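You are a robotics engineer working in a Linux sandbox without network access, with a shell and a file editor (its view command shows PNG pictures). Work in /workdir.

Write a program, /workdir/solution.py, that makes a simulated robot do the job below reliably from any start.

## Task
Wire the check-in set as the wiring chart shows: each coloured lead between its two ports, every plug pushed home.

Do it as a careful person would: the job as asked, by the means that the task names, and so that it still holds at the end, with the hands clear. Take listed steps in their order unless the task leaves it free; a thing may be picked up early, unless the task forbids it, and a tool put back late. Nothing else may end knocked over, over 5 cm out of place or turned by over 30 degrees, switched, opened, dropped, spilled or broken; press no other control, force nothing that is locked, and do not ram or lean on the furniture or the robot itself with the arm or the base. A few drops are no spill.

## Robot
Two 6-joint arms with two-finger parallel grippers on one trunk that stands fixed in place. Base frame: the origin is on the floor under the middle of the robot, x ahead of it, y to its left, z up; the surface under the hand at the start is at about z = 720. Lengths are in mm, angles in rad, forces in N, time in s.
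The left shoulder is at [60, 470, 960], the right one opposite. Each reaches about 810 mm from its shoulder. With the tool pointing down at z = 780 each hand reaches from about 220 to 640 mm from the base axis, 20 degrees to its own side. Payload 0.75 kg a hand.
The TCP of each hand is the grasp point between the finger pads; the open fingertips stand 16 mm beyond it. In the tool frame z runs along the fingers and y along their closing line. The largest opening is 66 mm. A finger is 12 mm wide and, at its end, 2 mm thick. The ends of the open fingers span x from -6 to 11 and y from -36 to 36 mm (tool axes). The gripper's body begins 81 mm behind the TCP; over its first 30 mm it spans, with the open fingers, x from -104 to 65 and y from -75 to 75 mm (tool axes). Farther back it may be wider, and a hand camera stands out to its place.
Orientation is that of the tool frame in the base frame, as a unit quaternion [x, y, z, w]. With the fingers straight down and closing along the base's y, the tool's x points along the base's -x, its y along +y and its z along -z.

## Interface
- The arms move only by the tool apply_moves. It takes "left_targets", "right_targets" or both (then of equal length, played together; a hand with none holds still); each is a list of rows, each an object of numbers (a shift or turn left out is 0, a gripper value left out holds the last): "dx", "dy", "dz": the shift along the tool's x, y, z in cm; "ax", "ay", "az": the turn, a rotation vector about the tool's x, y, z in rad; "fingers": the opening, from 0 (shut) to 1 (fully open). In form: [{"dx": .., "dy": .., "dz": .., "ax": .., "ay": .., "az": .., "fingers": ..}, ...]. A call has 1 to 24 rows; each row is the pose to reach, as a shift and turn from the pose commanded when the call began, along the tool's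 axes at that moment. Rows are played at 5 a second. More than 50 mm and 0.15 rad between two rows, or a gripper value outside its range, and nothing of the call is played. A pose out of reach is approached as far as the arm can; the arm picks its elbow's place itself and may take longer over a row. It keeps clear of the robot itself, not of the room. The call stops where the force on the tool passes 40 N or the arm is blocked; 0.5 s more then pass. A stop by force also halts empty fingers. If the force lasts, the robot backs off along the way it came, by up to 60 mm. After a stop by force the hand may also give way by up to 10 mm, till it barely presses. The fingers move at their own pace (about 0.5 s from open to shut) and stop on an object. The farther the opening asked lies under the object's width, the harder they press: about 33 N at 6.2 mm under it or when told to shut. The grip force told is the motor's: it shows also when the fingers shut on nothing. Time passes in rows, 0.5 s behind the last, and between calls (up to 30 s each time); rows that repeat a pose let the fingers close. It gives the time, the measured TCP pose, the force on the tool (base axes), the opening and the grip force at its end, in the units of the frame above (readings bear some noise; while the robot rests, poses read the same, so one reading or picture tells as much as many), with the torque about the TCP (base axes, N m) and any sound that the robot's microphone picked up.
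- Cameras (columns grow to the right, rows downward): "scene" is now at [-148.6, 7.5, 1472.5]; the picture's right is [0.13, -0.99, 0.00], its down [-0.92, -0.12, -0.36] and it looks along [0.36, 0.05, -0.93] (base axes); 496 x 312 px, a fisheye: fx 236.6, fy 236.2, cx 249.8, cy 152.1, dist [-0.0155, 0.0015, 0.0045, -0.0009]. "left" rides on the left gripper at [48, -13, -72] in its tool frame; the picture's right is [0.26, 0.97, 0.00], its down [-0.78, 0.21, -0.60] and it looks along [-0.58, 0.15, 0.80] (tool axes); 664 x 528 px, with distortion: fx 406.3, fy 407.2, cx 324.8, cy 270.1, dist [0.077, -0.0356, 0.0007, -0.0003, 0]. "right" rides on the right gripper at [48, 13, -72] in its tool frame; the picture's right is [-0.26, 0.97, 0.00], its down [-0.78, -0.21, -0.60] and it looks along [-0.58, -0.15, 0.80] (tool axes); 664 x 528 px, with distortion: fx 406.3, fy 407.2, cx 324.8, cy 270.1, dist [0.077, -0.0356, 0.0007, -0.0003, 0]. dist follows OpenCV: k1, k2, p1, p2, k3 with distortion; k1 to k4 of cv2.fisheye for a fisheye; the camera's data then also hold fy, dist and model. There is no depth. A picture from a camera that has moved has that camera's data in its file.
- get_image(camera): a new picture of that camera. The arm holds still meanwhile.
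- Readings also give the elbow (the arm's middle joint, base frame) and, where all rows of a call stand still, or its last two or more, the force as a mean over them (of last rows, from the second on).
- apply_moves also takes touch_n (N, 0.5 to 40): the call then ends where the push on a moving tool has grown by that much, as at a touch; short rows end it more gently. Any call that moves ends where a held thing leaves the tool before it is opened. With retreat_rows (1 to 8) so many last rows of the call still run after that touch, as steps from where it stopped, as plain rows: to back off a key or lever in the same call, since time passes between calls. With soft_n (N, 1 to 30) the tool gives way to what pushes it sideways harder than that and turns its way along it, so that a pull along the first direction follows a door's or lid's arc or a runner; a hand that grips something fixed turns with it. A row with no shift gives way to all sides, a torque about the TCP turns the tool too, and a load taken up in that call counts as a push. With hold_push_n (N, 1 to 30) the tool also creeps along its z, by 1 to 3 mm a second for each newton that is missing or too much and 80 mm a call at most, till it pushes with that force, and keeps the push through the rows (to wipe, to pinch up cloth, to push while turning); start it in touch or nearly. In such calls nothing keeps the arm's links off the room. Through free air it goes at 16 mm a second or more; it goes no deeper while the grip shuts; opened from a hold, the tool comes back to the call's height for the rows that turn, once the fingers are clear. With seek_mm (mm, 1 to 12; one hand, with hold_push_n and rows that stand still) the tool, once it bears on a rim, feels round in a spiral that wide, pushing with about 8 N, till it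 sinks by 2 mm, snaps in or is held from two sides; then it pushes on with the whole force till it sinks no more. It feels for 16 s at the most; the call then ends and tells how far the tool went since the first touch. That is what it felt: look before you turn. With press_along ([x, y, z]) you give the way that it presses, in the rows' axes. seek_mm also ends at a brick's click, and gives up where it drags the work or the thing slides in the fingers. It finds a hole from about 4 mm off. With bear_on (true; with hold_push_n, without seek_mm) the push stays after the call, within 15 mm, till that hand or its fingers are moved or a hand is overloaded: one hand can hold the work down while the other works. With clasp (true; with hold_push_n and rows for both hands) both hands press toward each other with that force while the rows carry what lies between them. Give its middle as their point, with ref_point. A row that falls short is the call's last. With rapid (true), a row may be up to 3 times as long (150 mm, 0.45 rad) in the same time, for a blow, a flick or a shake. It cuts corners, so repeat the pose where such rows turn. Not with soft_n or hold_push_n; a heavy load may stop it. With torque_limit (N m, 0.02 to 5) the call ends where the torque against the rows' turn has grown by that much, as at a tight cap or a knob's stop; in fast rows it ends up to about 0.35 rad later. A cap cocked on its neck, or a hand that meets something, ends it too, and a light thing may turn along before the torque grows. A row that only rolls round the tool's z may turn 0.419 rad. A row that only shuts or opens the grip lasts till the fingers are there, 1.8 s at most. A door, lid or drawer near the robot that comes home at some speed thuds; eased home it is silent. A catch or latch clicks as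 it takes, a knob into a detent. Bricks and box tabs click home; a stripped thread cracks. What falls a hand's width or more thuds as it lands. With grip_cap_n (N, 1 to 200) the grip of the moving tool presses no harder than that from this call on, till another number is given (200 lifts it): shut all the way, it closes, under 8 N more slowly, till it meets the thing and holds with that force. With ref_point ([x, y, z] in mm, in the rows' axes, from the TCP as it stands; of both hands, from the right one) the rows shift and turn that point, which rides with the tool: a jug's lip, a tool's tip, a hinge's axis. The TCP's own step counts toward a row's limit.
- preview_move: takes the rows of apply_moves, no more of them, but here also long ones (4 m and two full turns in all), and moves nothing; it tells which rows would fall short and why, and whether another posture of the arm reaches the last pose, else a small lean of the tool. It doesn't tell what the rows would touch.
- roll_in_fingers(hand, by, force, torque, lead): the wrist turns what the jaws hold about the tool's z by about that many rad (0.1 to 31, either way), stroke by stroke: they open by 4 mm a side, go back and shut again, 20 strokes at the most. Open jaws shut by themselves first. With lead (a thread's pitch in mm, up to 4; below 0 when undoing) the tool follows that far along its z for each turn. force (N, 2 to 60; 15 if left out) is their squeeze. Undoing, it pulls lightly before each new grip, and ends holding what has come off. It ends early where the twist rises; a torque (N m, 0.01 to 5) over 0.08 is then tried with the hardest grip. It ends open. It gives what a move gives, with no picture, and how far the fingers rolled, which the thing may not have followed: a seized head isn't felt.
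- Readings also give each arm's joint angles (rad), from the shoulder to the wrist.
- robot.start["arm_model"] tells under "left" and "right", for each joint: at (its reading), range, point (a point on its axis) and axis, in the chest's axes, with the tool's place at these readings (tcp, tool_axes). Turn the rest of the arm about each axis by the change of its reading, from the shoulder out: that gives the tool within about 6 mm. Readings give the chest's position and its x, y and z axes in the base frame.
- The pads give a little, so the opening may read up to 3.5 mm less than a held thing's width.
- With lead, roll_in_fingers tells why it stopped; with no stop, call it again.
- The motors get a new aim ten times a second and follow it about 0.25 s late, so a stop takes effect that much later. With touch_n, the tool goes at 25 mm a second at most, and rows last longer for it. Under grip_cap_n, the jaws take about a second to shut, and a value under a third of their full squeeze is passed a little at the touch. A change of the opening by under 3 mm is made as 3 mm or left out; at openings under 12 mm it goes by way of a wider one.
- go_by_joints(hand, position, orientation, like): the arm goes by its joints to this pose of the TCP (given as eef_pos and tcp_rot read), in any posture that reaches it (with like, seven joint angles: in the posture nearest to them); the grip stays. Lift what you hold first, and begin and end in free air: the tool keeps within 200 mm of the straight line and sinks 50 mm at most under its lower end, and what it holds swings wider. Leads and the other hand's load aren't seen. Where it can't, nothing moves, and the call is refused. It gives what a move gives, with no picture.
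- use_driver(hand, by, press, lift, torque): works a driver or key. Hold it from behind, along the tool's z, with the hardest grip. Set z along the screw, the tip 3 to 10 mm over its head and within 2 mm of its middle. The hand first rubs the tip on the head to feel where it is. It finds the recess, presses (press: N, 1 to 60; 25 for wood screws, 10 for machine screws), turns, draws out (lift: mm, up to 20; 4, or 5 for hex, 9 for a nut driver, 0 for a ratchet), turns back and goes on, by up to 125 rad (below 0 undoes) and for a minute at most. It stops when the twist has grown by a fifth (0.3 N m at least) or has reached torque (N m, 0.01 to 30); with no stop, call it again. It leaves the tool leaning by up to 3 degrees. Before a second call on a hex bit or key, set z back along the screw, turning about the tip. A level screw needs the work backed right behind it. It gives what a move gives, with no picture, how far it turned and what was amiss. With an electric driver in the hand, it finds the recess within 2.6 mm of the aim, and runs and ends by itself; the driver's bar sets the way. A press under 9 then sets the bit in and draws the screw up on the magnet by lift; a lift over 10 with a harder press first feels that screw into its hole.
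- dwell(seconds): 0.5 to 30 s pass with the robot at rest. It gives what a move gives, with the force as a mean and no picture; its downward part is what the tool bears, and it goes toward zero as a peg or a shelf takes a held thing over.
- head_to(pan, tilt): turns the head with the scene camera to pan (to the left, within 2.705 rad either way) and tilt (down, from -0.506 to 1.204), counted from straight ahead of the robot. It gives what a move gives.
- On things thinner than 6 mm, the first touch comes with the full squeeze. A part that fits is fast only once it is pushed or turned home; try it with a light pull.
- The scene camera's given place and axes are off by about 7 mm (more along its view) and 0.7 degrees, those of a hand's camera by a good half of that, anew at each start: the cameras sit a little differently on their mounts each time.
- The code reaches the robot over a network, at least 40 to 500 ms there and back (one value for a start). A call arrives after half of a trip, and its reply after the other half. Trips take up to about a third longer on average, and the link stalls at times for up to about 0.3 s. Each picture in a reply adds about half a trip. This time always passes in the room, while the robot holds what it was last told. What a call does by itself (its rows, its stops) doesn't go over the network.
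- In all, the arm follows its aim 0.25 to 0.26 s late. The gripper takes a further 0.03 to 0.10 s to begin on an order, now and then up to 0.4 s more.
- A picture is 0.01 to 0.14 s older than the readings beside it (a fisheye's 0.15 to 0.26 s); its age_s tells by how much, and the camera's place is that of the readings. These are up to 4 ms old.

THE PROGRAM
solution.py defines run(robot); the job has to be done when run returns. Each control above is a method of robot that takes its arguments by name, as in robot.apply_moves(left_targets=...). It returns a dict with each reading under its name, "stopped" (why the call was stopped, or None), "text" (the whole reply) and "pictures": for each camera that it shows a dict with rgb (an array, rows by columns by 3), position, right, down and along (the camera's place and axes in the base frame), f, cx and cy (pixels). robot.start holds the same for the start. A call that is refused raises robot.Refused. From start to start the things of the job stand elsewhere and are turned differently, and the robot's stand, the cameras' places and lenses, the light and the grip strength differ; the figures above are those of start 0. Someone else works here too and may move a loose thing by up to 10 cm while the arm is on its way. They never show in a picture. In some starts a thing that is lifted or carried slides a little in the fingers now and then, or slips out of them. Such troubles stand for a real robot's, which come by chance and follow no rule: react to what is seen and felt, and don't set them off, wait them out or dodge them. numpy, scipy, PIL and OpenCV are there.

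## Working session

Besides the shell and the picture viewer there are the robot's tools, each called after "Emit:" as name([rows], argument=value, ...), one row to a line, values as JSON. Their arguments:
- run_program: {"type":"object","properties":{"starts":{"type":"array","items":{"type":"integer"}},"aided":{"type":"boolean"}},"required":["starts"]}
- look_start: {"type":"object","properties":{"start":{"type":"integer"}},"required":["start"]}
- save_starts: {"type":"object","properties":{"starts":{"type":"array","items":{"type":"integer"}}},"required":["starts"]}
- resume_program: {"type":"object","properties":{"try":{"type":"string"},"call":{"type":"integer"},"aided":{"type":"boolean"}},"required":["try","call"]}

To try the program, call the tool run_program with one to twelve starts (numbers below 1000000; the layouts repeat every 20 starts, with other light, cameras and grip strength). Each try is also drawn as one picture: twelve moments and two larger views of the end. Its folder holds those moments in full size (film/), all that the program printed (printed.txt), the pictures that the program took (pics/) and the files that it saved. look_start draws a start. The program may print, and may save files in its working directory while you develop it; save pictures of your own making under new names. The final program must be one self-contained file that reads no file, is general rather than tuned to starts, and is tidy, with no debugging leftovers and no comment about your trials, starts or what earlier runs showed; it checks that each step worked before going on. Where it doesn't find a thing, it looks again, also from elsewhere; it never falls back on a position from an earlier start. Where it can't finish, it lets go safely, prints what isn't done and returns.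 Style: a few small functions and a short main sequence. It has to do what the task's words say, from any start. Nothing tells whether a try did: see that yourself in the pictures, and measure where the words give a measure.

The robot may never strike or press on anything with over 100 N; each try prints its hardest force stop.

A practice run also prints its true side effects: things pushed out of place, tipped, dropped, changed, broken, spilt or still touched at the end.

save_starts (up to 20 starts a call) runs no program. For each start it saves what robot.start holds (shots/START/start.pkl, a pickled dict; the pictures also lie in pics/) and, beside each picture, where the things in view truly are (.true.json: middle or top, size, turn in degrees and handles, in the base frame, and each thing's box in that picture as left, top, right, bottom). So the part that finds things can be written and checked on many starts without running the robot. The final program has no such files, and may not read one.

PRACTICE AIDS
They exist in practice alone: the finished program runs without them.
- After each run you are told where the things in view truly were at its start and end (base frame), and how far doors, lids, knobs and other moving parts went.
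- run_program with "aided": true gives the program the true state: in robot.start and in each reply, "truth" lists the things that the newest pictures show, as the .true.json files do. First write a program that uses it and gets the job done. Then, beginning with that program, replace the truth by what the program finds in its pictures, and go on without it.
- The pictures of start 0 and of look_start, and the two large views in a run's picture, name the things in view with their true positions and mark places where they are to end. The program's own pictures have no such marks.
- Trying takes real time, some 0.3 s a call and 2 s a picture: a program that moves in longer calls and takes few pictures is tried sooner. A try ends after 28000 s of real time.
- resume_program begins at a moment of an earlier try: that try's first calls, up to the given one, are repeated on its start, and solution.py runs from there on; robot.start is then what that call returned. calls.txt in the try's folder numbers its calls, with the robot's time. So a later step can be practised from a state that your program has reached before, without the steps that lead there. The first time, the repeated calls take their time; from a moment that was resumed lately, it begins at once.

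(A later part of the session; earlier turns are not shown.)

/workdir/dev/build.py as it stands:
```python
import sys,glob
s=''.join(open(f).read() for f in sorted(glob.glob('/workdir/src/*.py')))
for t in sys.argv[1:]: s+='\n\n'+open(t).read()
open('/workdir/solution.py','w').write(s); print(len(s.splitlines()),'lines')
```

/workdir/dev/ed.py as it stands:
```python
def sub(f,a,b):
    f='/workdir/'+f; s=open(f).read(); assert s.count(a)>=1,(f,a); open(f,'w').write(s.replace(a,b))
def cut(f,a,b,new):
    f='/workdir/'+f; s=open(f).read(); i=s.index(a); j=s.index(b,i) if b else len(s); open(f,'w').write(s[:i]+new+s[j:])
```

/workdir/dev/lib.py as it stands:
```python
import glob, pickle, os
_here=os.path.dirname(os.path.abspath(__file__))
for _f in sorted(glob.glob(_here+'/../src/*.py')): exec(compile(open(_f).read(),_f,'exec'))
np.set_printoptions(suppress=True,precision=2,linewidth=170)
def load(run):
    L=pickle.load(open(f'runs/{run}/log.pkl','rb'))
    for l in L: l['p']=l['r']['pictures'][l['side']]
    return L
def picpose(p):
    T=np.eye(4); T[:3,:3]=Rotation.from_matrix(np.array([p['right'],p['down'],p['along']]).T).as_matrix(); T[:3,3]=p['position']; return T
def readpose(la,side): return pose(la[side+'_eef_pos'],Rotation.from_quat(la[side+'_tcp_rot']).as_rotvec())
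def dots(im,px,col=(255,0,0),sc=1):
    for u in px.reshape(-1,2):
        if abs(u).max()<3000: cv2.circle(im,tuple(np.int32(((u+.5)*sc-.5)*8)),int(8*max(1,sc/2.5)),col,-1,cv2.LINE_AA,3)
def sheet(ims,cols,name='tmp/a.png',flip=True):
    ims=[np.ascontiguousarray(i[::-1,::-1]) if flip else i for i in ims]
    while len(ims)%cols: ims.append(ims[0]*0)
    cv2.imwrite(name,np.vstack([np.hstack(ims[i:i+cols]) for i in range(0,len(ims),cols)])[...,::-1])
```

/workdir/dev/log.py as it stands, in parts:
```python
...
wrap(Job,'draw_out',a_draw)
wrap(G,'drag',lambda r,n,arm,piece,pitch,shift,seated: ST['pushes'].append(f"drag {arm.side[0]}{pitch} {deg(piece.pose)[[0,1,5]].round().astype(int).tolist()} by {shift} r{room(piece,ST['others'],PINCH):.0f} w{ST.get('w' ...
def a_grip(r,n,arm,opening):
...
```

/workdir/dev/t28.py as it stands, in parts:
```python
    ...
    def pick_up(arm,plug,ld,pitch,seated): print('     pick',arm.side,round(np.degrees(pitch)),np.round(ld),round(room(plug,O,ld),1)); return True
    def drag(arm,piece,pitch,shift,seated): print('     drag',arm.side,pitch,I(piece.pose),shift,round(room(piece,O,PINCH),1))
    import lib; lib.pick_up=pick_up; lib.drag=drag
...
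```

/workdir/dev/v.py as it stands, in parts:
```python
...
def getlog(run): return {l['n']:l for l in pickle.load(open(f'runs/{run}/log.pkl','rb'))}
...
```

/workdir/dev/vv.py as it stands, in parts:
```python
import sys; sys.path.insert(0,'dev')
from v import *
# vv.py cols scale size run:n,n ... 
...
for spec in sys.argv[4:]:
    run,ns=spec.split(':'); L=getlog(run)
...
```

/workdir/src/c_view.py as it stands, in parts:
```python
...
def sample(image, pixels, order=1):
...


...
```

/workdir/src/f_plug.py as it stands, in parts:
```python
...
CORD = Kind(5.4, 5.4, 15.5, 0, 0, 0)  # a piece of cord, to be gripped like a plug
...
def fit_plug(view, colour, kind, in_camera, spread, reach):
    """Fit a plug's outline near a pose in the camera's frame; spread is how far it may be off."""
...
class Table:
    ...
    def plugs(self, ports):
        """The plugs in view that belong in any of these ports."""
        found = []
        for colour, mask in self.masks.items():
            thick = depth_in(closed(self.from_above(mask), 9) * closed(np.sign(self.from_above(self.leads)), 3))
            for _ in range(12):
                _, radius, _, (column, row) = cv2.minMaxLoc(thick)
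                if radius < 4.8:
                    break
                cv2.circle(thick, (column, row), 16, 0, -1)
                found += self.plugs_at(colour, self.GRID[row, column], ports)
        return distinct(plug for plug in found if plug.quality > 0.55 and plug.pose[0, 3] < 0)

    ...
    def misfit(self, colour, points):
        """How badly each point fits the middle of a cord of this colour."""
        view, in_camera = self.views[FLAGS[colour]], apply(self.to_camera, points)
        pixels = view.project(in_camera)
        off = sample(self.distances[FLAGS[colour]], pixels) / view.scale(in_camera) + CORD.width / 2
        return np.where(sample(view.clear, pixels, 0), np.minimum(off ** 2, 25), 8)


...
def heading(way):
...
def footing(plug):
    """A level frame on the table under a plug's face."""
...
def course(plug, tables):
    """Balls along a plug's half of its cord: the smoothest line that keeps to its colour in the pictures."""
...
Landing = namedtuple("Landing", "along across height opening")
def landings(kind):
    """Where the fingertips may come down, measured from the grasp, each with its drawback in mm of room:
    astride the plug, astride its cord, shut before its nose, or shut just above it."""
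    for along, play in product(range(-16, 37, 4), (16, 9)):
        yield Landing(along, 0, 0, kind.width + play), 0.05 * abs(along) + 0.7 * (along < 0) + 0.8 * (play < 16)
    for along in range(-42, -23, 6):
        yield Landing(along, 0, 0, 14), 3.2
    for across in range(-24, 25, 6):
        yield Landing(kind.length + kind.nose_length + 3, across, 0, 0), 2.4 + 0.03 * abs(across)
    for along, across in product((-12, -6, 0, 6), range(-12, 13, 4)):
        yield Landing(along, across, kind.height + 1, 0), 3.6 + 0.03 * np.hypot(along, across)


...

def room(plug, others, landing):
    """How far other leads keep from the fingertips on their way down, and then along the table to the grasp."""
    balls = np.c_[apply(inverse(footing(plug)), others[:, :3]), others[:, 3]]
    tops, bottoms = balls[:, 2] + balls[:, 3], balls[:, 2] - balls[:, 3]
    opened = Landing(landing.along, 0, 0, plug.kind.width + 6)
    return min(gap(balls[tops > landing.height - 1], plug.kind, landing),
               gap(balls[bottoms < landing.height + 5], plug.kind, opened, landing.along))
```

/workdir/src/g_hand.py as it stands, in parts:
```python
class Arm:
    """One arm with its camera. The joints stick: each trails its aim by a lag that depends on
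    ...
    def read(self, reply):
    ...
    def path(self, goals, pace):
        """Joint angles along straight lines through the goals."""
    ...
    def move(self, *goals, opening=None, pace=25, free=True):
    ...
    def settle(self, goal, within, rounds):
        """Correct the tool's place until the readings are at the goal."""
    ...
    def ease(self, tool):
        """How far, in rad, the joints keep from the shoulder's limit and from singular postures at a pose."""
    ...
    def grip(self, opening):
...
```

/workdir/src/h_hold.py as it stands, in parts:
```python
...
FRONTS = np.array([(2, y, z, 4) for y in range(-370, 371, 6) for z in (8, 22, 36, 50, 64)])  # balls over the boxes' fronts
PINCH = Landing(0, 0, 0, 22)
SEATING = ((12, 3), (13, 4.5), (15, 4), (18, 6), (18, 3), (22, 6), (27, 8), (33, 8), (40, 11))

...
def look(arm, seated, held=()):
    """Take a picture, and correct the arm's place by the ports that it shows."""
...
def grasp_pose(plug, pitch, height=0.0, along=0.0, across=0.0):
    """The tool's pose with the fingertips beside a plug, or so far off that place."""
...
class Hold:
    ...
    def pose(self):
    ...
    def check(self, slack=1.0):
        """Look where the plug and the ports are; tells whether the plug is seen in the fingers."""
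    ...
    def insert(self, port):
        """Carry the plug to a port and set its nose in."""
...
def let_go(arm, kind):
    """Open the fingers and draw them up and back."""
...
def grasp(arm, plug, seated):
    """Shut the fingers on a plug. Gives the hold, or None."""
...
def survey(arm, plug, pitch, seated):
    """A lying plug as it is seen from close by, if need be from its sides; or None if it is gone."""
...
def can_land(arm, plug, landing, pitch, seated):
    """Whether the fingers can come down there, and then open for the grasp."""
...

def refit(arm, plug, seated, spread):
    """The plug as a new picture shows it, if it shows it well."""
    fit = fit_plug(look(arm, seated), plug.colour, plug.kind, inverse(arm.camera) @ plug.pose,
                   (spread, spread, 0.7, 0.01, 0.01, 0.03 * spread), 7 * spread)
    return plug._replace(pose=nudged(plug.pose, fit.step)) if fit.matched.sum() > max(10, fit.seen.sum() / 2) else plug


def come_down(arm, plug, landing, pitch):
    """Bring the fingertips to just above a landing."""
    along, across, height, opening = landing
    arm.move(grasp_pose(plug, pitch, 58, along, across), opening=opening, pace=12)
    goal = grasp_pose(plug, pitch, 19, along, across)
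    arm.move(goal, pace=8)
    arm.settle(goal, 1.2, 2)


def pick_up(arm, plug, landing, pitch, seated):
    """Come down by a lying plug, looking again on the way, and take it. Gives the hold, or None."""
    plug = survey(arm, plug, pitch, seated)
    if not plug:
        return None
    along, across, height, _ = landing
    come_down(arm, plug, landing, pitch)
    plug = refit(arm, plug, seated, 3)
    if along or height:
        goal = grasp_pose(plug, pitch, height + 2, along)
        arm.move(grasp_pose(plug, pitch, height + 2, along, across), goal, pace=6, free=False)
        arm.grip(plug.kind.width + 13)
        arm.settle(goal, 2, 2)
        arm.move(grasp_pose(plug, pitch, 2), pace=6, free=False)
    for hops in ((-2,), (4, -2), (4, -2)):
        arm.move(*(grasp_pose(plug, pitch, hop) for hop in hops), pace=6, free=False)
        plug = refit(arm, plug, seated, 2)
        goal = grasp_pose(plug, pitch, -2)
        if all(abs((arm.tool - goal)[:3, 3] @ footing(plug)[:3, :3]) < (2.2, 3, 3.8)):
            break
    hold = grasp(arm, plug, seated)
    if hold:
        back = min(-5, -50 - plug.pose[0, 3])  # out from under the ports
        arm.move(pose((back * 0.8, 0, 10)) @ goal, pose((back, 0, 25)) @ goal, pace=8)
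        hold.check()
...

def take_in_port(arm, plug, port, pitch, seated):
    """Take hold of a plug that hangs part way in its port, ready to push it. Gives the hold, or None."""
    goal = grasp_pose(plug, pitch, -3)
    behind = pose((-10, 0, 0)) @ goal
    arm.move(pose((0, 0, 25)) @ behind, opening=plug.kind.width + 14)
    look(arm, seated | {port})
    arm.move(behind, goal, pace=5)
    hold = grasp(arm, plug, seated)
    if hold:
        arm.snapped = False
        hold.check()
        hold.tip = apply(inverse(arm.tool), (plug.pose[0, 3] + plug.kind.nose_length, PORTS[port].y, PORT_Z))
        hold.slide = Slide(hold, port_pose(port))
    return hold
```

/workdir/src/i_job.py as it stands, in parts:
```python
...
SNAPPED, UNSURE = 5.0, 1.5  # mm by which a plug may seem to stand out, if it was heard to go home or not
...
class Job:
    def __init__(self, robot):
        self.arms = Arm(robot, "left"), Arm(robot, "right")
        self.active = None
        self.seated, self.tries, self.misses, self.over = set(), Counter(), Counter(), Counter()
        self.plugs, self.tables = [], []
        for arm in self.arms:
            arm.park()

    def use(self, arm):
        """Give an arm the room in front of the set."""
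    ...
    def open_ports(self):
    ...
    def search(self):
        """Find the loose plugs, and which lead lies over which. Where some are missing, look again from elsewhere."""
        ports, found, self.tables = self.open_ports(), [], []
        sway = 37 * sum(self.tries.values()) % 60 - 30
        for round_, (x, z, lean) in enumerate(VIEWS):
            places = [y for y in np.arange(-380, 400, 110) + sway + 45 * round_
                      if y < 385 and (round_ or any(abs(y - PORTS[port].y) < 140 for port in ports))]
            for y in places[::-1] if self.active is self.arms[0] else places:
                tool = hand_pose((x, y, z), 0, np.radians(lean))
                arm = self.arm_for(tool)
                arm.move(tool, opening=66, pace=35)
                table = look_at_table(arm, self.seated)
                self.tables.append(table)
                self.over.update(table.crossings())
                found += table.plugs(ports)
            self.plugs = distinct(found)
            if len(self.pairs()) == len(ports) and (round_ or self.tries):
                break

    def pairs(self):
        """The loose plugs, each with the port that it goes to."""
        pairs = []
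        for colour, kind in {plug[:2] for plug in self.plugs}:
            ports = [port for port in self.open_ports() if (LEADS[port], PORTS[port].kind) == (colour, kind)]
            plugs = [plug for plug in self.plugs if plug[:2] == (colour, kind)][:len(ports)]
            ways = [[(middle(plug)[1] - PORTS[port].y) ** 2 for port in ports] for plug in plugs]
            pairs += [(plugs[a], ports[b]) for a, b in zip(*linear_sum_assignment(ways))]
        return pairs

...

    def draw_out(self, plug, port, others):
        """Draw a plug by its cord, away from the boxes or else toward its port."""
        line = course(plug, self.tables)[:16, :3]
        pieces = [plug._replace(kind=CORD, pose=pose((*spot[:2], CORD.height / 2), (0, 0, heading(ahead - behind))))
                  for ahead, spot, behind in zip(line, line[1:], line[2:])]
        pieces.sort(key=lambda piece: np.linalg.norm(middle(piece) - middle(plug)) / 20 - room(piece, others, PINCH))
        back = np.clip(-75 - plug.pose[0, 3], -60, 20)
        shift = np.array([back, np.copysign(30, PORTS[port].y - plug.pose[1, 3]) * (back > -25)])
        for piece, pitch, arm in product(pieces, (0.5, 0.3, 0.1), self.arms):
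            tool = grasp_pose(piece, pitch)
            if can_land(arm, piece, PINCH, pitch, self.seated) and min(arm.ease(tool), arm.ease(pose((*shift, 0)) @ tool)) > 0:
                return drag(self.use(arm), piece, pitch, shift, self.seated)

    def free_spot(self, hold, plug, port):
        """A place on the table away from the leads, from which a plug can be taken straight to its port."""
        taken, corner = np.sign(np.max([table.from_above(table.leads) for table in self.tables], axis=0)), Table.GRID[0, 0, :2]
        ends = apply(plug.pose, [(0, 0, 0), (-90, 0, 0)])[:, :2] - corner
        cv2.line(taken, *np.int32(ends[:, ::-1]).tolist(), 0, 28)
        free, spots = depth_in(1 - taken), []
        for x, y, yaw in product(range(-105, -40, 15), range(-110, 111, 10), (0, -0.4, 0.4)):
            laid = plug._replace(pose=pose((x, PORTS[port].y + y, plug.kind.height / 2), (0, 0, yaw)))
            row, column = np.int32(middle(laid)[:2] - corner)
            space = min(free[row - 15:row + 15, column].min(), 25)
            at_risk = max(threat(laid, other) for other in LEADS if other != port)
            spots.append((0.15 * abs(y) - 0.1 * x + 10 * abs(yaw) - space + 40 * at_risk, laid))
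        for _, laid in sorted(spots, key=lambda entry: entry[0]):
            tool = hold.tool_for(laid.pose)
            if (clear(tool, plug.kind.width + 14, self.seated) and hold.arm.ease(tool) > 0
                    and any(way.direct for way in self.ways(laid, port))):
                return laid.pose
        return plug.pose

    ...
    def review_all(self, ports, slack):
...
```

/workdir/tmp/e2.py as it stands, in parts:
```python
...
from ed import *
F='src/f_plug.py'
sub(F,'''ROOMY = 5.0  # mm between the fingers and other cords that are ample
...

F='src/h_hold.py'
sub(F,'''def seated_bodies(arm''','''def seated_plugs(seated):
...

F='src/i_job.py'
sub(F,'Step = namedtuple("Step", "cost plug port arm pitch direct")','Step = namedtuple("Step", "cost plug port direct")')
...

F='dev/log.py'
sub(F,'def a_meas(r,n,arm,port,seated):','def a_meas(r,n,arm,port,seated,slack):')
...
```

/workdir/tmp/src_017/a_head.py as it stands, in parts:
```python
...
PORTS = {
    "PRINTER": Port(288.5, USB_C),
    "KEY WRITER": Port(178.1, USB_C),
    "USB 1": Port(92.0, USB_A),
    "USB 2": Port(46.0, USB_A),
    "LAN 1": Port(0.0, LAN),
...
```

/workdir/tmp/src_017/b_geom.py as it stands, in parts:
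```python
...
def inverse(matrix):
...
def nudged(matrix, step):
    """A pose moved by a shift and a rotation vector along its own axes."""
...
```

View /workdir/tmp/a.png

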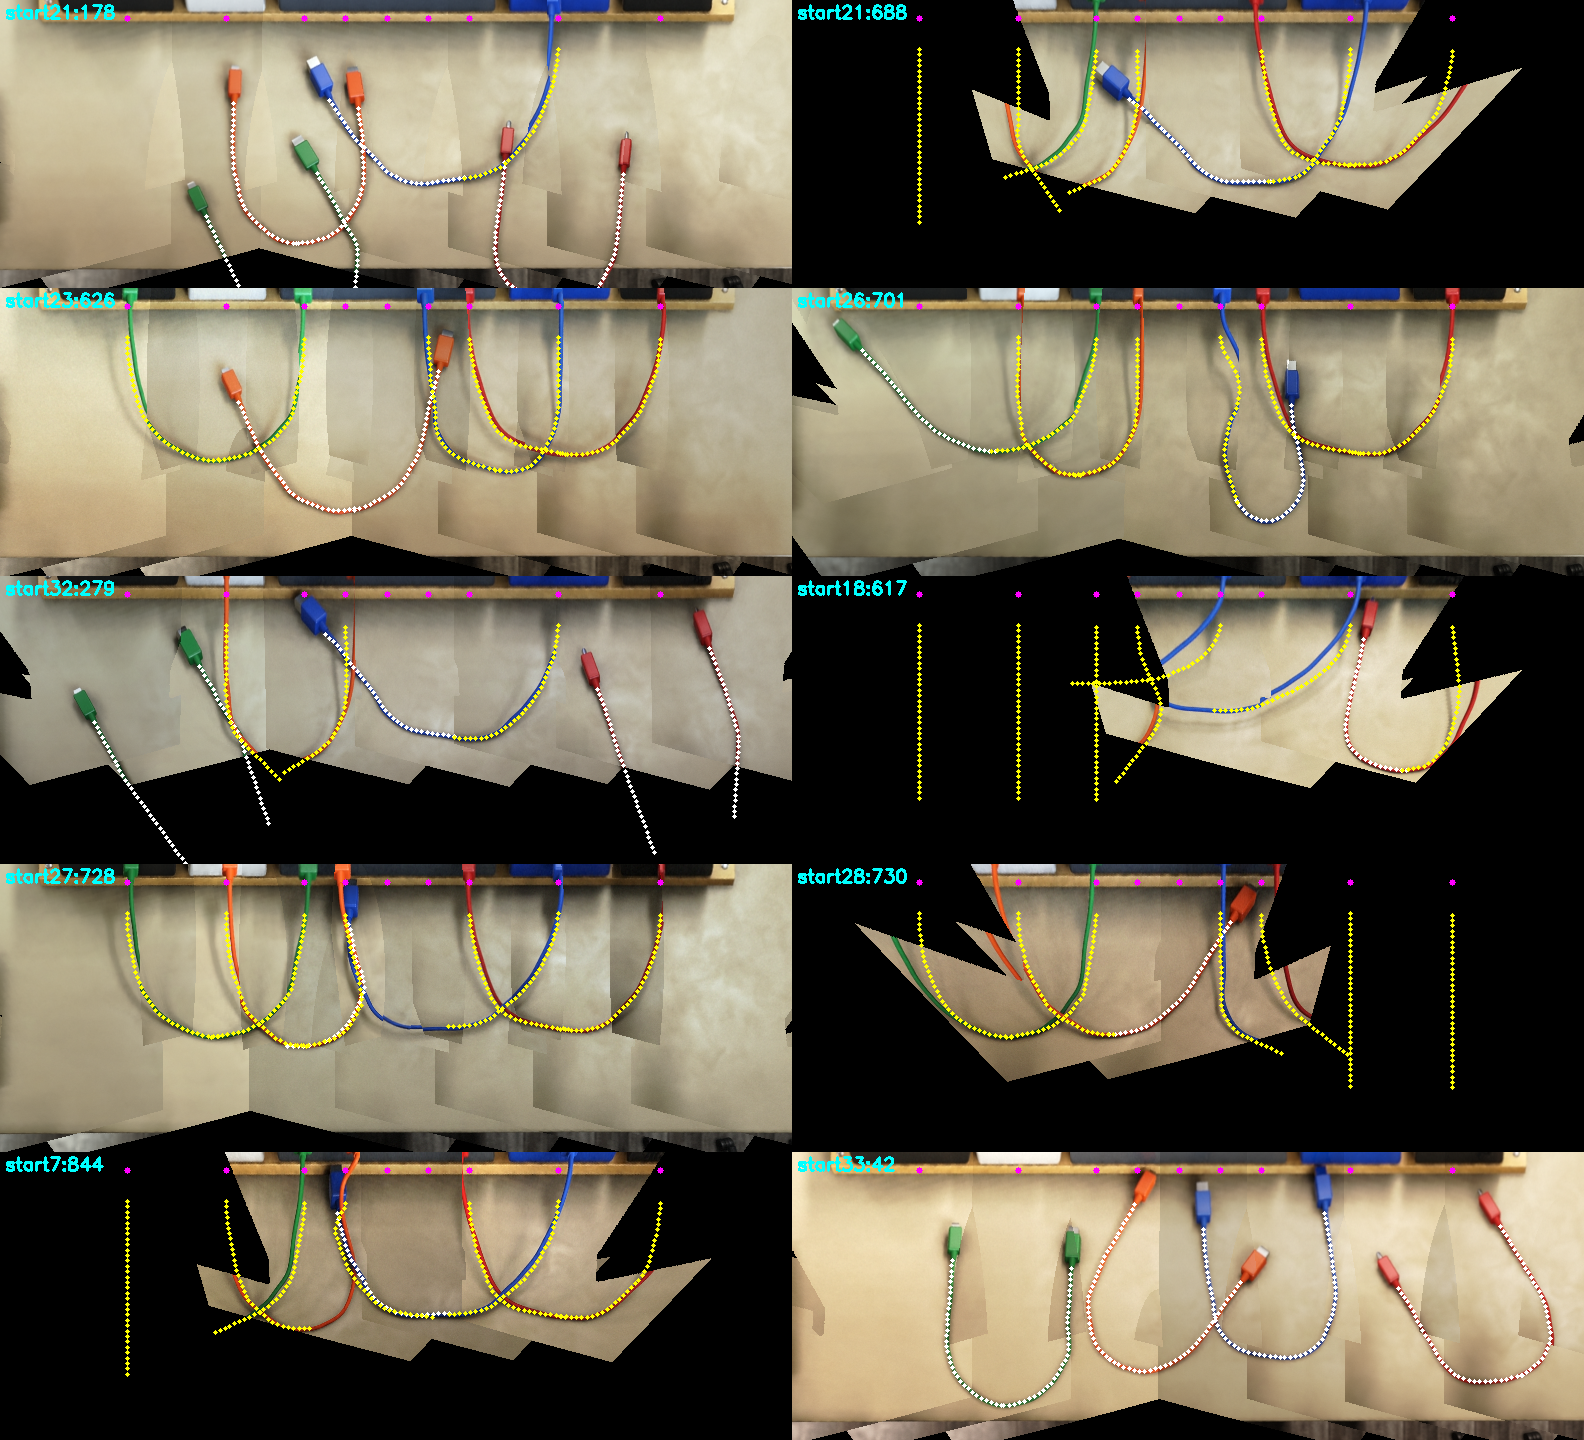

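```bash
cd /workdir && cat > tmp/e3.py <<'EOF'
import sys; sys.path.insert(0,'dev')
from ed import *
F='src/f_plug.py'
sub(F,'''        return np.where(sample(view.clear, pixels, 0), np.minimum(off ** 2, 25), 8)''','''        unseen = 8 + 8 * sample(self.view.clear, pixels, 0)  # more behind another lead than out of view
        return np.where(sample(view.clear, pixels, 0), np.minimum(off ** 2, 20), unseen)''')
sub(F,'plug.quality > 0.55 and','plug.quality > 0.48 and')
sub(F,'Landing(along, across, kind.height + 1, 0)','Landing(along, across, max(kind.height + 1, 12), 0)')
sub(F,'''def room(plug, others, landing):''','''def room(plug, others, landing=Landing(0, 0, 0, 30)):''')
F='src/h_hold.py'
sub(F,'PINCH = Landing(0, 0, 0, 22)\n','')
cut(F,'def refit(','def take_in_port','''def refit(arm, plug, seated, spread):
    """The plug as a new picture shows it, if it shows it well."""
    view = look(arm, seated)
    if plug.kind == CORD:
        return plug
    fit = fit_plug(view, plug.colour, plug.kind, inverse(arm.camera) @ plug.pose,
                   (spread, spread, 0.7, 0.01, 0.01, 0.03 * spread), 7 * spread)
    return plug._replace(pose=nudged(plug.pose, fit.step)) if fit.matched.sum() > max(10, fit.seen.sum() / 2) else plug


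def land(arm, plug, landing, pitch, seated):
    """Bring the fingertips down to both sides of a lying plug, looking again on the way. Gives it as last seen."""
    along, across, height, opening = landing
    arm.move(grasp_pose(plug, pitch, 58, along, across), opening=opening, pace=12)
    goal = grasp_pose(plug, pitch, 19, along, across)
    arm.move(goal, pace=8)
    arm.settle(goal, 1.2, 2)
    plug = refit(arm, plug, seated, 3)
    if along or height:
        goal = grasp_pose(plug, pitch, height + 2, along)
        arm.move(grasp_pose(plug, pitch, height + 2, along, across), goal, pace=6, free=False)
        arm.grip(plug.kind.width + 13)
        arm.settle(goal, 2, 2)
        arm.move(grasp_pose(plug, pitch, 2), pace=6, free=False)
    for hops in ((-2,), (4, -2), (4, -2)):
        arm.move(*(grasp_pose(plug, pitch, hop) for hop in hops), pace=6, free=False)
        plug = refit(arm, plug, seated, 2)
        miss = (arm.tool - grasp_pose(plug, pitch, -2))[:3, 3] @ footing(plug)[:3, :3]
        if all(abs(miss) < (2.2, 3, 3.8)):
            break
    return plug


def pick_up(arm, plug, landing, pitch, seated):
    """Take a lying plug. Gives the hold, or None."""
    plug = survey(arm, plug, pitch, seated)
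    hold = plug and grasp(arm, land(arm, plug, landing, pitch, seated), seated)
    if hold:
        back = min(-5, -50 - plug.pose[0, 3])  # out from under the ports
        arm.move(pose((back * 0.8, 0, 8)) @ arm.tool, pose((back, 0, 23)) @ arm.tool, pace=8)
        hold.check()
    return hold


def drag(arm, piece, landing, pitch, shift, seated):
    """Pinch a piece of cord on the table, and draw it along."""
    arm.move(grasp_pose(piece, min(pitch, 0.2), 100, -20), grasp_pose(piece, pitch, 70), opening=66)
    look(arm, seated)
    land(arm, piece, landing, pitch, seated)
    arm.grip(0)
    if arm.opening > 2:
        arm.move(*(pose(share * shift) @ grasp_pose(piece, pitch, 5) for share in (0.1, 1)), pace=6, free=False)
    let_go(arm, CORD)


''')
F='src/i_job.py'
cut(F,'    def draw_out(','    def free_spot','''    def draw_out(self, plug, port, others):
        """Draw a plug by its cord, away from the boxes and to where it has room."""
        back = np.clip(-75 - plug.pose[0, 3], -60, 20)
        shift = max((np.array([back, side, 0]) for side in (-30, 0, 30) if side or back < -25),
                    key=lambda way: room(plug._replace(pose=pose(way) @ plug.pose), others)
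                    - abs(plug.pose[1, 3] + way[1] - PORTS[port].y) / 30)
        line, options = course(plug, self.tables)[2:20, :3], []
        for count, (ahead, spot, behind) in enumerate(zip(line, line[1:], line[2:])):
            piece = plug._replace(kind=CORD, pose=pose((*spot[:2], CORD.height / 2), (0, 0, heading(ahead - behind))))
            options += [(drawback + count / 4 - room(piece, others, landing), piece, landing)
                        for landing, drawback in landings(CORD) if not landing.along]
        for (_, piece, landing), pitch, arm in product(sorted(options, key=lambda entry: entry[0]), (0.5, 0.3, 0.1), self.arms):
            tool = grasp_pose(piece, pitch)
            if can_land(arm, piece, landing, pitch, self.seated) and min(arm.ease(tool), arm.ease(pose(shift) @ tool)) > 0:
                return drag(self.use(arm), piece, landing, pitch, shift, self.seated)

''')
sub(F,'''            if len(self.pairs()) == len(ports) and (round_ or self.tries):
''','''            self.plugs = [plug for plug, _ in self.pairs()]
            if len(self.plugs) == len(ports) and (round_ or self.tries):
''')
sub(F,'''            plugs = [plug for plug in self.plugs if plug[:2] == (colour, kind)][:len(ports)]''','''            plugs = [plug for plug in self.plugs if plug[:2] == (colour, kind)][:len(ports)]''')
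F='dev/log.py'
sub(F,'lambda r,n,arm,piece,pitch,shift,seated:','lambda r,n,arm,piece,ld,pitch,shift,seated:')
sub(F,"by {shift} r{room(piece,ST['others'],PINCH):.0f}","by {shift[:2]} L({ld[1]},{ld[2]:.0f},{ld[3]:.0f})r{room(piece,ST['others'],ld):.0f}")
F='dev/t28.py'
sub(F,"def drag(arm,piece,pitch,shift,seated): print('     drag',arm.side,pitch,I(piece.pose),shift,round(room(piece,O,PINCH),1))","def drag(arm,piece,ld,pitch,shift,seated): print('     drag',arm.side,pitch,I(piece.pose),shift,np.round(ld),round(room(piece,O,ld),1))")
EOF
python3 tmp/e3.py && python3 dev/build.py dev/log.py && python3 dev/t28.py 2 017_start26:701 017_start32:279 017_start18:617 017_start27:728 017_start28:730  016_start7:844 | grep -v "0. .0. .0. ...] 5.0"
```

```text
1545 lines
017_start26:701 18 0.9
   blue [-76, -125, 1] DOOR LOCKS     pick right 30 [ 8.  0.  0. 32.] 5.0
017_start32:279 7 0.5
017_start18:617 2 0.3
017_start27:728 16 0.8
017_start28:730 2 0.3
016_start7:844 3 0.4
```

View /workdir/tmp/a.png

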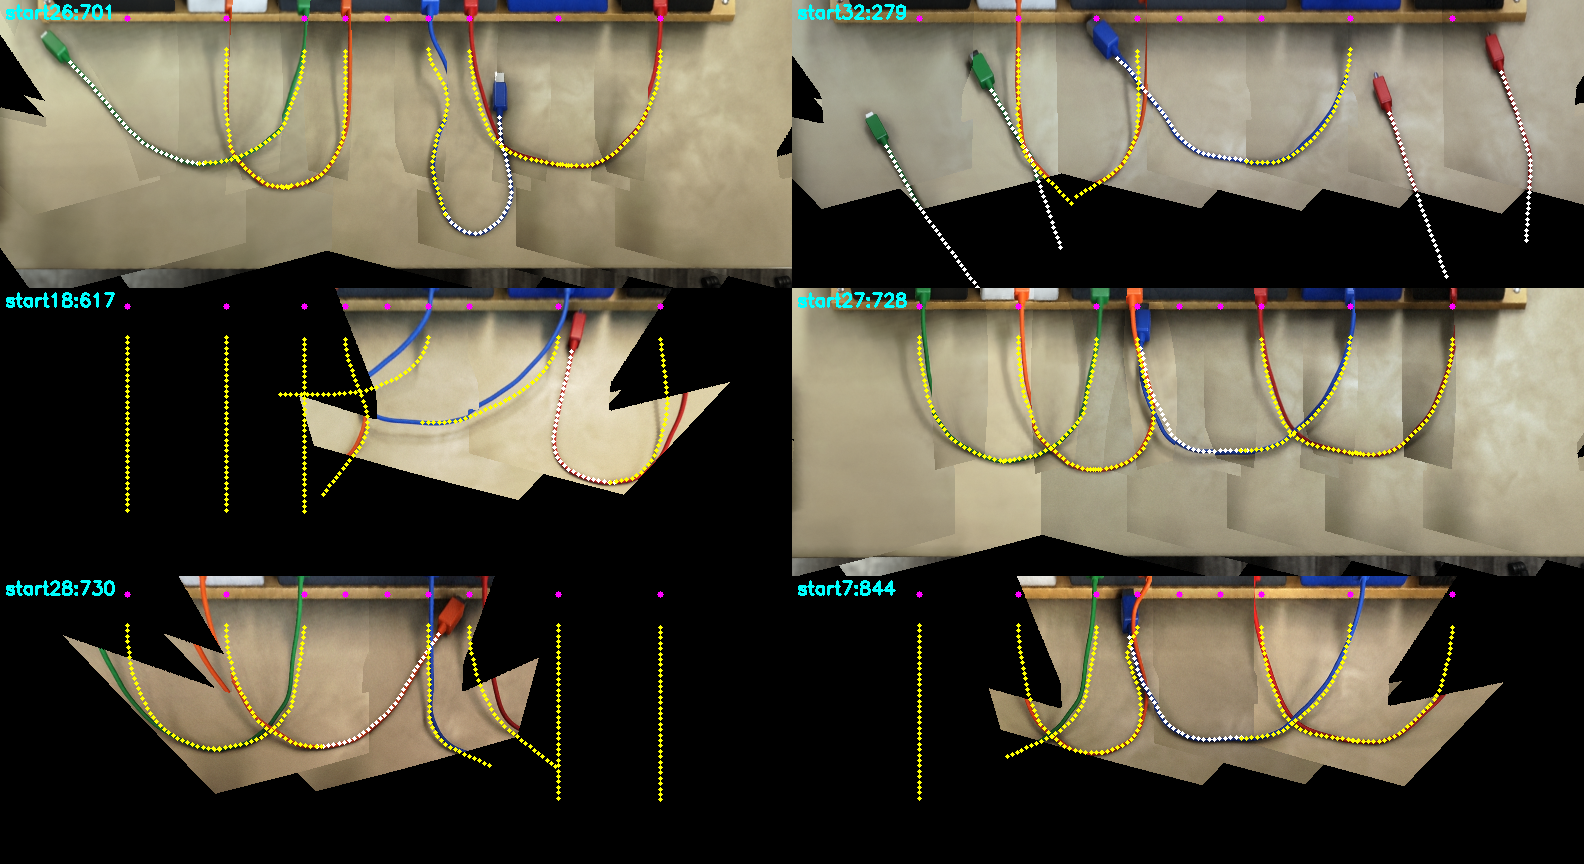

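```bash
cd /workdir && cat > tmp/e4.py <<'EOF'
import sys; sys.path.insert(0,'dev')
from ed import *
F='src/i_job.py'
sub(F,'''            options += [(drawback + count / 4 - room(piece, others, landing), piece, landing)
''','''            cost = count / 4 + self.dice.uniform(0, self.tries[port] - 1)  # so that no two tries are alike
            options += [(cost + drawback - room(piece, others, landing), piece, landing)
''')
sub(F,'''        self.plugs, self.tables = [], []
''','''        self.plugs, self.tables, self.dice = [], [], np.random.default_rng(0)
''')
EOF
python3 tmp/e4.py; cat > dev/resume.py <<'EOF'
_run2=run
def run(robot):
    import glob
    class R:
        def __getattr__(s,k): return getattr(robot,k)
    r=R(); r.start=pickle.load(open('/workdir/shots/%d/start.pkl'%RESUME_START,'rb')); r.start.setdefault('text','')
    now=robot.dwell(seconds=0.5)
    _init=Arm.__init__
    def init(a,rob,side): _init(a,rob,side); a.read(now); a.aim=a.angles.copy()
    Arm.__init__=init
    _a=Job.advance; first=[1]
    def adv(job):
        if first: first.pop(); ST['pushes']=[]; job.review_all(job.open_ports(),UNSURE); print('seated',len(job.seated)); job.tries[None]+=1
        _a(job)
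    Job.advance=adv
    _run2(r)
EOF
cat > dev/res.sh <<'EOF'
echo "RESUME_START=$1" > /workdir/tmp/rs.py; cd /workdir; python3 dev/build.py dev/log.py tmp/rs.py dev/resume.py
EOF
sh dev/res.sh 27; ls shots; for s in 27:692 28:729 26:806 32:278 18:572 23:625; do grep -E "^ *${s#*:} " runs/017_start${s%:*}/calls.txt | cut -c1-100; done
```

```text
1567 lines
0
1
10
11
12
13
14
15
16
17
18
19
2
3
4
5
6
7
8
9
692 952.5 s get_image
729 1124.2 s get_image
806 1055.4 s get_image
278 326.4 s get_image
572 697.5 s apply_moves
625 748.1 s get_image
```

Emit:
save_starts(starts=[23,26,27,28,32])

```text
shots/23: start.pkl, pics/000_scene.true.json, pics/000_right.true.json, pics/000_left.true.json
shots/26: start.pkl, pics/000_scene.true.json, pics/000_right.true.json, pics/000_left.true.json
shots/27: start.pkl, pics/000_scene.true.json, pics/000_right.true.json, pics/000_left.true.json
shots/28: start.pkl, pics/000_scene.true.json, pics/000_right.true.json, pics/000_left.true.json
shots/32: start.pkl, pics/000_scene.true.json, pics/000_right.true.json, pics/000_left.true.json
```

Emit:
resume_program(try="017_start27", call=692)

```text
start 27: the program ran to its end; ended at 979 s after 16 calls; force stops 1, the hardest at 40 N; side effects: none; picture: runs/019_start27/film.png
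truly, at the start (base frame, mm): green lead middle [287.0, 283.0, 723.0]; green plug middle [409.0, 323.0, 725.0], turned -103.0 degrees; green plug middle [380.0, 194.0, 725.0], turned -103.0 degrees; orange lead middle [305.0, -48.0, 723.0]; orange plug middle [413.0, 23.0, 725.0], turned -88.0 degrees; orange plug middle [418.0, -109.0, 725.0], turned -88.0 degrees; blue lead middle [336.0, -144.0, 725.0]; blue plug middle [447.0, -75.0, 727.0], turned -88.0 degrees; blue plug middle [451.0, -207.0, 727.0], turned -88.0 degrees; red lead middle [339.0, -241.0, 723.0]; red plug middle [441.0, -163.0, 726.0], turned -83.0 degrees; red plug middle [457.0, -294.0, 726.0], turned -83.0 degrees; short rail middle [325.0, 397.0, 728.0], turned 0.0 degrees; short rail middle [325.0, 443.0, 728.0], turned 0.0 degrees
truly, at the end (base frame, mm): green lead middle [363.0, 140.0, 741.0]; green plug middle [466.0, 42.0, 761.0], turned -90.0 degrees; orange lead middle [361.0, 50.0, 738.0]; orange plug middle [466.0, -4.0, 761.0], turned -90.0 degrees; blue lead middle [362.0, -120.0, 739.0]; blue plug middle [456.0, -10.0, 729.0], turned -92.0 degrees; blue plug middle [469.0, -240.0, 761.0], turned -91.0 degrees; red lead middle [365.0, -248.0, 740.0]; red plug middle [466.0, -142.0, 761.0], turned -90.0 degrees; red plug middle [466.0, -354.0, 761.0], turned -91.0 degrees; short rail middle [325.0, 397.0, 728.0], turned 0.0 degrees; short rail middle [325.0, 443.0, 728.0], turned 0.0 degrees; long rail middle [380.0, 489.0, 728.0], turned 0.0 degrees; long rail middle [380.0, 535.0, 728.0], turned 0.0 degrees; side wall middle [425.0, 588.0, 754.0], turned 0.0 degrees; side wall middle [425.0, 632.0, 754.0], turned 0.0 degrees
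Not plugged in: USB 1, PRINTER, USB 2, KEY WRITER, LAN 2, DOOR LOCKS, DC IN, POWER
calls 15 t 978.8 cpu 2
```

```bash
cd /workdir && cat runs/019_start27/log.txt | cut -c1-300; tail -18 runs/019_start27/calls.txt | cut -c1-150; ls runs | tail -3
```

```text
[4] CAL left True
[6] ACQ False [500. -70.   0.]
[8] ACQ False [500. -70.   0.]
[10] ACQ False [500. -70.   0.]
[12] ACQ False [500. -70.   0.]
[14] ACQ False [500. -70.   0.]
691 952.2 s apply_moves
692 952.5 s get_image
693 953.9 s dwell
694 955.0 s apply_moves
695 957.0 s apply_moves
696 961.0 s apply_moves
697 961.3 s get_image
698 963.4 s apply_moves
699 963.7 s get_image
700 965.4 s apply_moves
701 965.7 s get_image
702 968.0 s apply_moves
703 968.3 s get_image
704 971.1 s apply_moves
705 971.3 s get_image
706 974.5 s apply_moves
707 974.8 s get_image
708 978.8 s apply_moves
017_start32
017_start33
019_start27
```

```bash
cd /workdir && cat >> dev/resume.py <<'EOF'
def find_set(arm):
    l=[l for l in pickle.load(open('/workdir/runs/%s_start%d/log.pkl'%(RESUME_RUN,RESUME_START),'rb')) if l['side']==arm.side and l['n']<=RESUME_CALL][-1]
    t=arm.tracker; t.mount=l['mount']; t.state=np.r_[l['state'][:9],np.zeros(6)]; t.spread=np.diag(np.r_[1,1,.002,[.002]*6,t.LOCAL]**2); return True
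EOF
cat > dev/res.sh <<'EOF'
echo "RESUME_RUN,RESUME_START,RESUME_CALL='$1',$2,$3" > /workdir/tmp/rs.py; cd /workdir; python3 dev/build.py dev/log.py tmp/rs.py dev/resume.py
EOF
sh dev/res.sh 017 27 692
```

```text
1570 lines
```

Emit:
resume_program(try="017_start27", call=692)

```text
start 27: the program ran to its end; ended at 1273 s after 228 calls; force stops 1, the hardest at 40 N; side effects: none; picture: runs/020_start27/film.png
truly, at the start (base frame, mm): green lead middle [287.0, 283.0, 723.0]; green plug middle [409.0, 323.0, 725.0], turned -103.0 degrees; green plug middle [380.0, 194.0, 725.0], turned -103.0 degrees; orange lead middle [305.0, -48.0, 723.0]; orange plug middle [413.0, 23.0, 725.0], turned -88.0 degrees; orange plug middle [418.0, -109.0, 725.0], turned -88.0 degrees; blue lead middle [336.0, -144.0, 725.0]; blue plug middle [447.0, -75.0, 727.0], turned -88.0 degrees; blue plug middle [451.0, -207.0, 727.0], turned -88.0 degrees; red lead middle [339.0, -241.0, 723.0]; red plug middle [441.0, -163.0, 726.0], turned -83.0 degrees; red plug middle [457.0, -294.0, 726.0], turned -83.0 degrees; short rail middle [325.0, 397.0, 728.0], turned 0.0 degrees; short rail middle [325.0, 443.0, 728.0], turned 0.0 degrees
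truly, at the end (base frame, mm): green lead middle [363.0, 141.0, 740.0]; green plug middle [466.0, 238.0, 761.0], turned -90.0 degrees; orange lead middle [363.0, 46.0, 736.0]; blue lead middle [359.0, -168.0, 740.0]; red lead middle [365.0, -248.0, 740.0]; red plug middle [466.0, -142.0, 761.0], turned -90.0 degrees; red plug middle [466.0, -354.0, 761.0], turned -91.0 degrees; short rail middle [325.0, 397.0, 728.0], turned 0.0 degrees; short rail middle [325.0, 443.0, 728.0], turned 0.0 degrees; long rail middle [380.0, 489.0, 728.0], turned 0.0 degrees; long rail middle [380.0, 535.0, 728.0], turned 0.0 degrees; side wall middle [425.0, 588.0, 754.0], turned 0.0 degrees; side wall middle [425.0, 632.0, 754.0], turned 0.0 degrees; wall stand middle [425.0, 610.0, 728.0], turned -90.0 degrees; red goal wall middle [314.0, 755.0, 750.0], turned -90.0 degrees
seated 7
[31] DRAW bLAN [-12, 40, -2] drag r0.5 [-142, 8, 36] by [-60. -30.] L(0,0,21)r5 w1.3
[47] DRAW bLAN [-15, 46, 7] drag r0.5 [-137, 4, 34] by [-60.  30.] L(0,0,21)r5 w1.8
[65] DRAW bLAN [-14, 62, 21] drag r0.5 [-138, 7, 40] by [-60.   0.] L(0,0,21)r5 w1.5
[83] DRAW bLAN [-13, 67, 24] drag r0.5 [-116, 8, 33] by [-60.   0.] L(0,0,21)r5 w0.0
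[104] DRAW bLAN [-23, 77, 29] drag r0.5 [-68, 49, 39] by [-51.8   0. ] L(8,12,0)r5 w0.0
[125] DRAW bLAN [-20, 68, 33] drag r0.5 [-125, 3, 28] by [-55.4   0. ] L(0,0,14)r5 w2.2
[144] r25 bLAN [-105, 48, 44] L(24,0,0,32)r5 f1.5 in@3 ok@15s/1.8,-0.9 x0.6 LAN 2
review x-0.2 x-0.4 x-0.1 x0.6 x-0.2 x-0.7 x0.0 x-0.0
All leads are plugged in.
calls 227 t 1272.7 cpu 12
```

```bash
cd /workdir && sed -n 1,60p runs/020_start27/log.txt | grep -v MEASURE | cut -c1-170 | head -50; ls runs/020_start27/pics | head -3; python3 - <<'EOF'
import sys; sys.path.insert(0,'dev')
from v import *
L=getlog('020_start27'); print([ (n,round(l['opening'])) for n,l in L.items() if n<150 and l['opening']<60])
EOF
```

```text
[31] OVER {('green', 'orange'): 1, ('blue', 'red'): 2}
[31] SEARCH from 24 [('bLAN', [-12, 40, -2], 0.83)]
[36]   refit (44, 48) [-0.  0.  0.  0.  0.  0.] tips [-4.9  0.7 17.5]
[38]   refit (44, 48) [-0.  0.  0.  0.  0.  0.] tips [-2.3 -0.6  0.3]
[41] [31] DRAW bLAN [-12, 40, -2]
[41] DONE [31] DRAW bLAN [-12, 40, -2] drag r0.5 [-142, 8, 36] by [-60. -30.] L(0,0,21)r5 w1.3
[47] OVER {('green', 'orange'): 1, ('blue', 'red'): 4}
[47] SEARCH from 41 [('bLAN', [-15, 46, 7], 0.51)]
[54]   refit (26, 41) [ 0. -0.  0.  0.  0.  0.] tips [-5.6 -2.  17.4]
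[56]   refit (26, 41) [ 0. -0.  0.  0.  0.  0.] tips [-5.2 -0.7  0.3]
[59] [47] DRAW bLAN [-15, 46, 7]
[59] DONE [47] DRAW bLAN [-15, 46, 7] drag r0.5 [-137, 4, 34] by [-60.  30.] L(0,0,21)r5 w1.8
[65] OVER {('green', 'orange'): 2, ('blue', 'red'): 6, ('blue', 'orange'): 1}
[65] SEARCH from 59 [('bLAN', [-14, 62, 21], 0.75)]
[72]   refit (46, 61) [ 0.  0.  0.  0.  0. -0.] tips [-5.   0.7 18.6]
[74]   refit (46, 61) [ 0.  0.  0.  0.  0. -0.] tips [-4.6 -0.2  0.4]
[77] [65] DRAW bLAN [-14, 62, 21]
[77] DONE [65] DRAW bLAN [-14, 62, 21] drag r0.5 [-138, 7, 40] by [-60.   0.] L(0,0,21)r5 w1.5
[83] OVER {('green', 'orange'): 3, ('blue', 'red'): 8, ('blue', 'orange'): 2}
[83] SEARCH from 77 [('bLAN', [-13, 67, 24], 0.68)]
[89]   refit (40, 60) [ 0. -0.  0.  0.  0.  0.] tips [-4.5  0.9 18.1]
[91]   refit (40, 60) [ 0. -0.  0.  0.  0.  0.] tips [-1.7  1.7  3.4]
[93]   refit (40, 60) [ 0. -0.  0.  0.  0.  0.] tips [-1.5  1.7  3.6]
[95]   refit (40, 60) [ 0. -0.  0.  0.  0.  0.] tips [-1.1  1.2  3.6]
[98] [83] DRAW bLAN [-13, 67, 24]
[98] DONE [83] DRAW bLAN [-13, 67, 24] drag r0.5 [-116, 8, 33] by [-60.   0.] L(0,0,21)r5 w0.0
[104] OVER {('green', 'orange'): 3, ('blue', 'red'): 10, ('blue', 'orange'): 3}
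[104] SEARCH from 98 [('bLAN', [-23, 77, 29], 0.77)]
[110]   refit (46, 61) [ 0.  0.  0.  0.  0. -0.] tips [-3.6  8.2 18.8]
[116]   refit (46, 61) [ 0.  0.  0.  0.  0. -0.] tips [-3.1  3.   1.7]
[119] [104] DRAW bLAN [-23, 77, 29]
[119] DONE [104] DRAW bLAN [-23, 77, 29] drag r0.5 [-68, 49, 39] by [-51.8   0. ] L(8,12,0)r5 w0.0
[125] OVER {('green', 'orange'): 4, ('blue', 'red'): 12, ('blue', 'orange'): 4}
[125] SEARCH from 119 [('bLAN', [-20, 68, 33], 0.98)]
[132]   refit (59, 60) [0. 0. 0. 0. 0. 0.] tips [-4.4  0.2 18.4]
[134]   refit (59, 60) [0. 0. 0. 0. 0. 0.] tips [-3.9 -0.3  0.3]
[138] [125] DRAW bLAN [-20, 68, 33]
[138] DONE [125] DRAW bLAN [-20, 68, 33] drag r0.5 [-125, 3, 28] by [-55.4   0. ] L(0,0,14)r5 w2.2
[144] OVER {('green', 'orange'): 5, ('blue', 'red'): 14, ('blue', 'orange'): 5}
[144] SEARCH from 138 [('bLAN', [-105, 48, 44], 0.88)]
[144] LAND Landing(along=24, across=0, height=0, opening=31.9) 5.0
[144] PICK [144] r25 bLAN [-105, 48, 44]
[151]   refit (42, 45) [-0.2  0.2  0.1  0.2  0.1  0.6] tips [ 9.2 -1.4 18.2]
[156]   refit (44, 60) [ 0.   0.1  0.  -0.1 -0.4  2.8] tips [-14.7  -0.4   0.6]
[159]   nose [-97.1   5.1 -15.5  -0.7   0.5  43. ] in [ 11.7  -0.3 -12.    0.1   0.4   0.1] (41, 42) 1 m 11 True True w 15.0 
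[159] PICKED True 15.0 (41, 42)
[161]   nose [-39.2   0.5  39.    0.1  -1.5   0.1] in [ 11.2  -0.3 -11.5   0.   -1.6   0.1] (41, 43) 1 m 24 True True w 15.0 
[163]   nose [-31.4  -0.2   6.1   0.1  -0.4   0.1] in [ 11.4  -0.3 -11.6   0.2  -1.9   0.1] (41, 43) 1 m 30 True True w 15.0 
[165]   nose [-19.3  -1.1   5.4   0.3  -0.1  -0.4] in [ 11.4  -0.3 -11.6   0.3  -2.1   0.2] (41, 43) 1 m 18 True True w 15.0 
[171]    creep -2.0 [-3.5 -0.5  0.6] [-0.9 -0.3]
751_right.json
751_right.png
757_right.json
[(36, 22), (38, 22), (54, 21), (56, 22), (72, 22), (74, 22), (89, 22), (91, 22), (93, 22), (95, 22), (110, 0), (116, 18), (132, 14), (134, 14)]
```

```bash
cd /workdir && RAW=1 python3 dev/vv.py 4 0.6 0 020_start27:36,38,56,74,95,110,116,134
```

```text
(no output)
```

View /workdir/tmp/a.png

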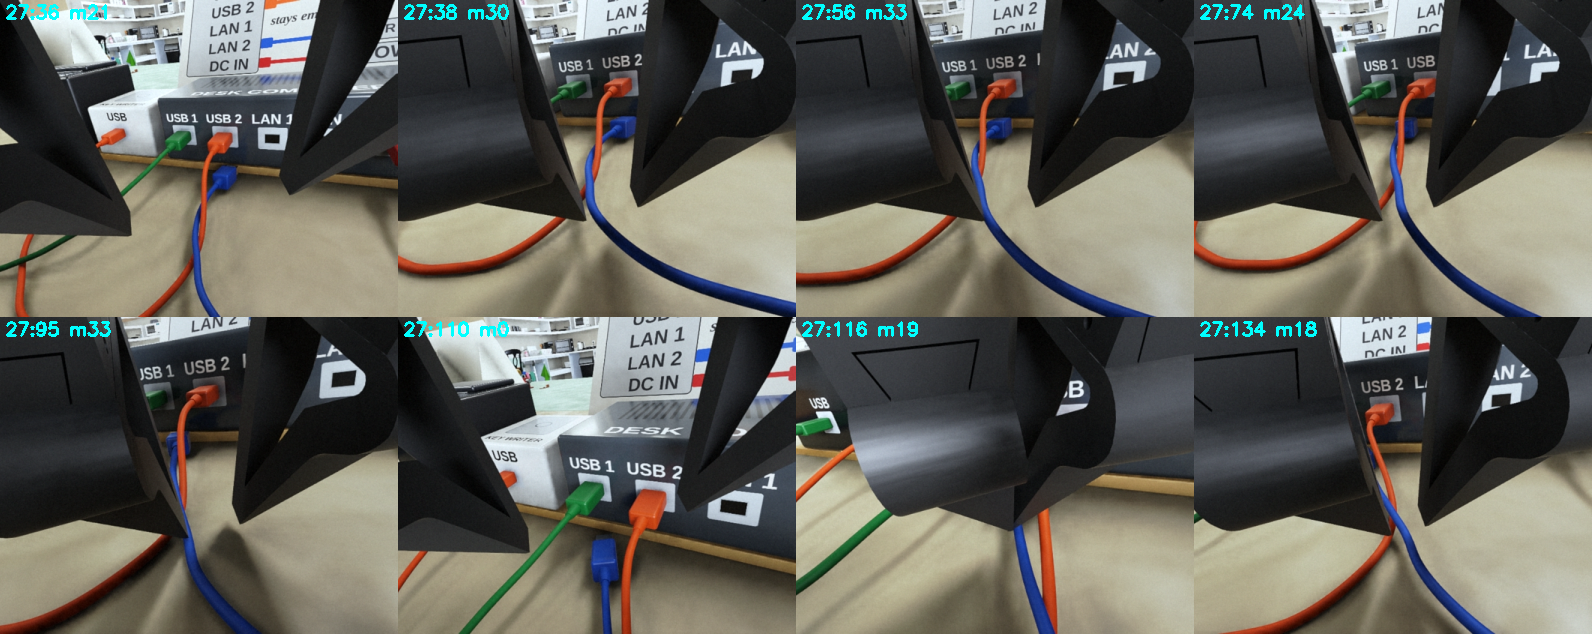

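```bash
cd /workdir && sed -i 's/    if arm.opening > 2:/    if arm.opening > 0.5:/' src/h_hold.py && sh dev/res.sh 017 28 729
```

```text
1570 lines
```

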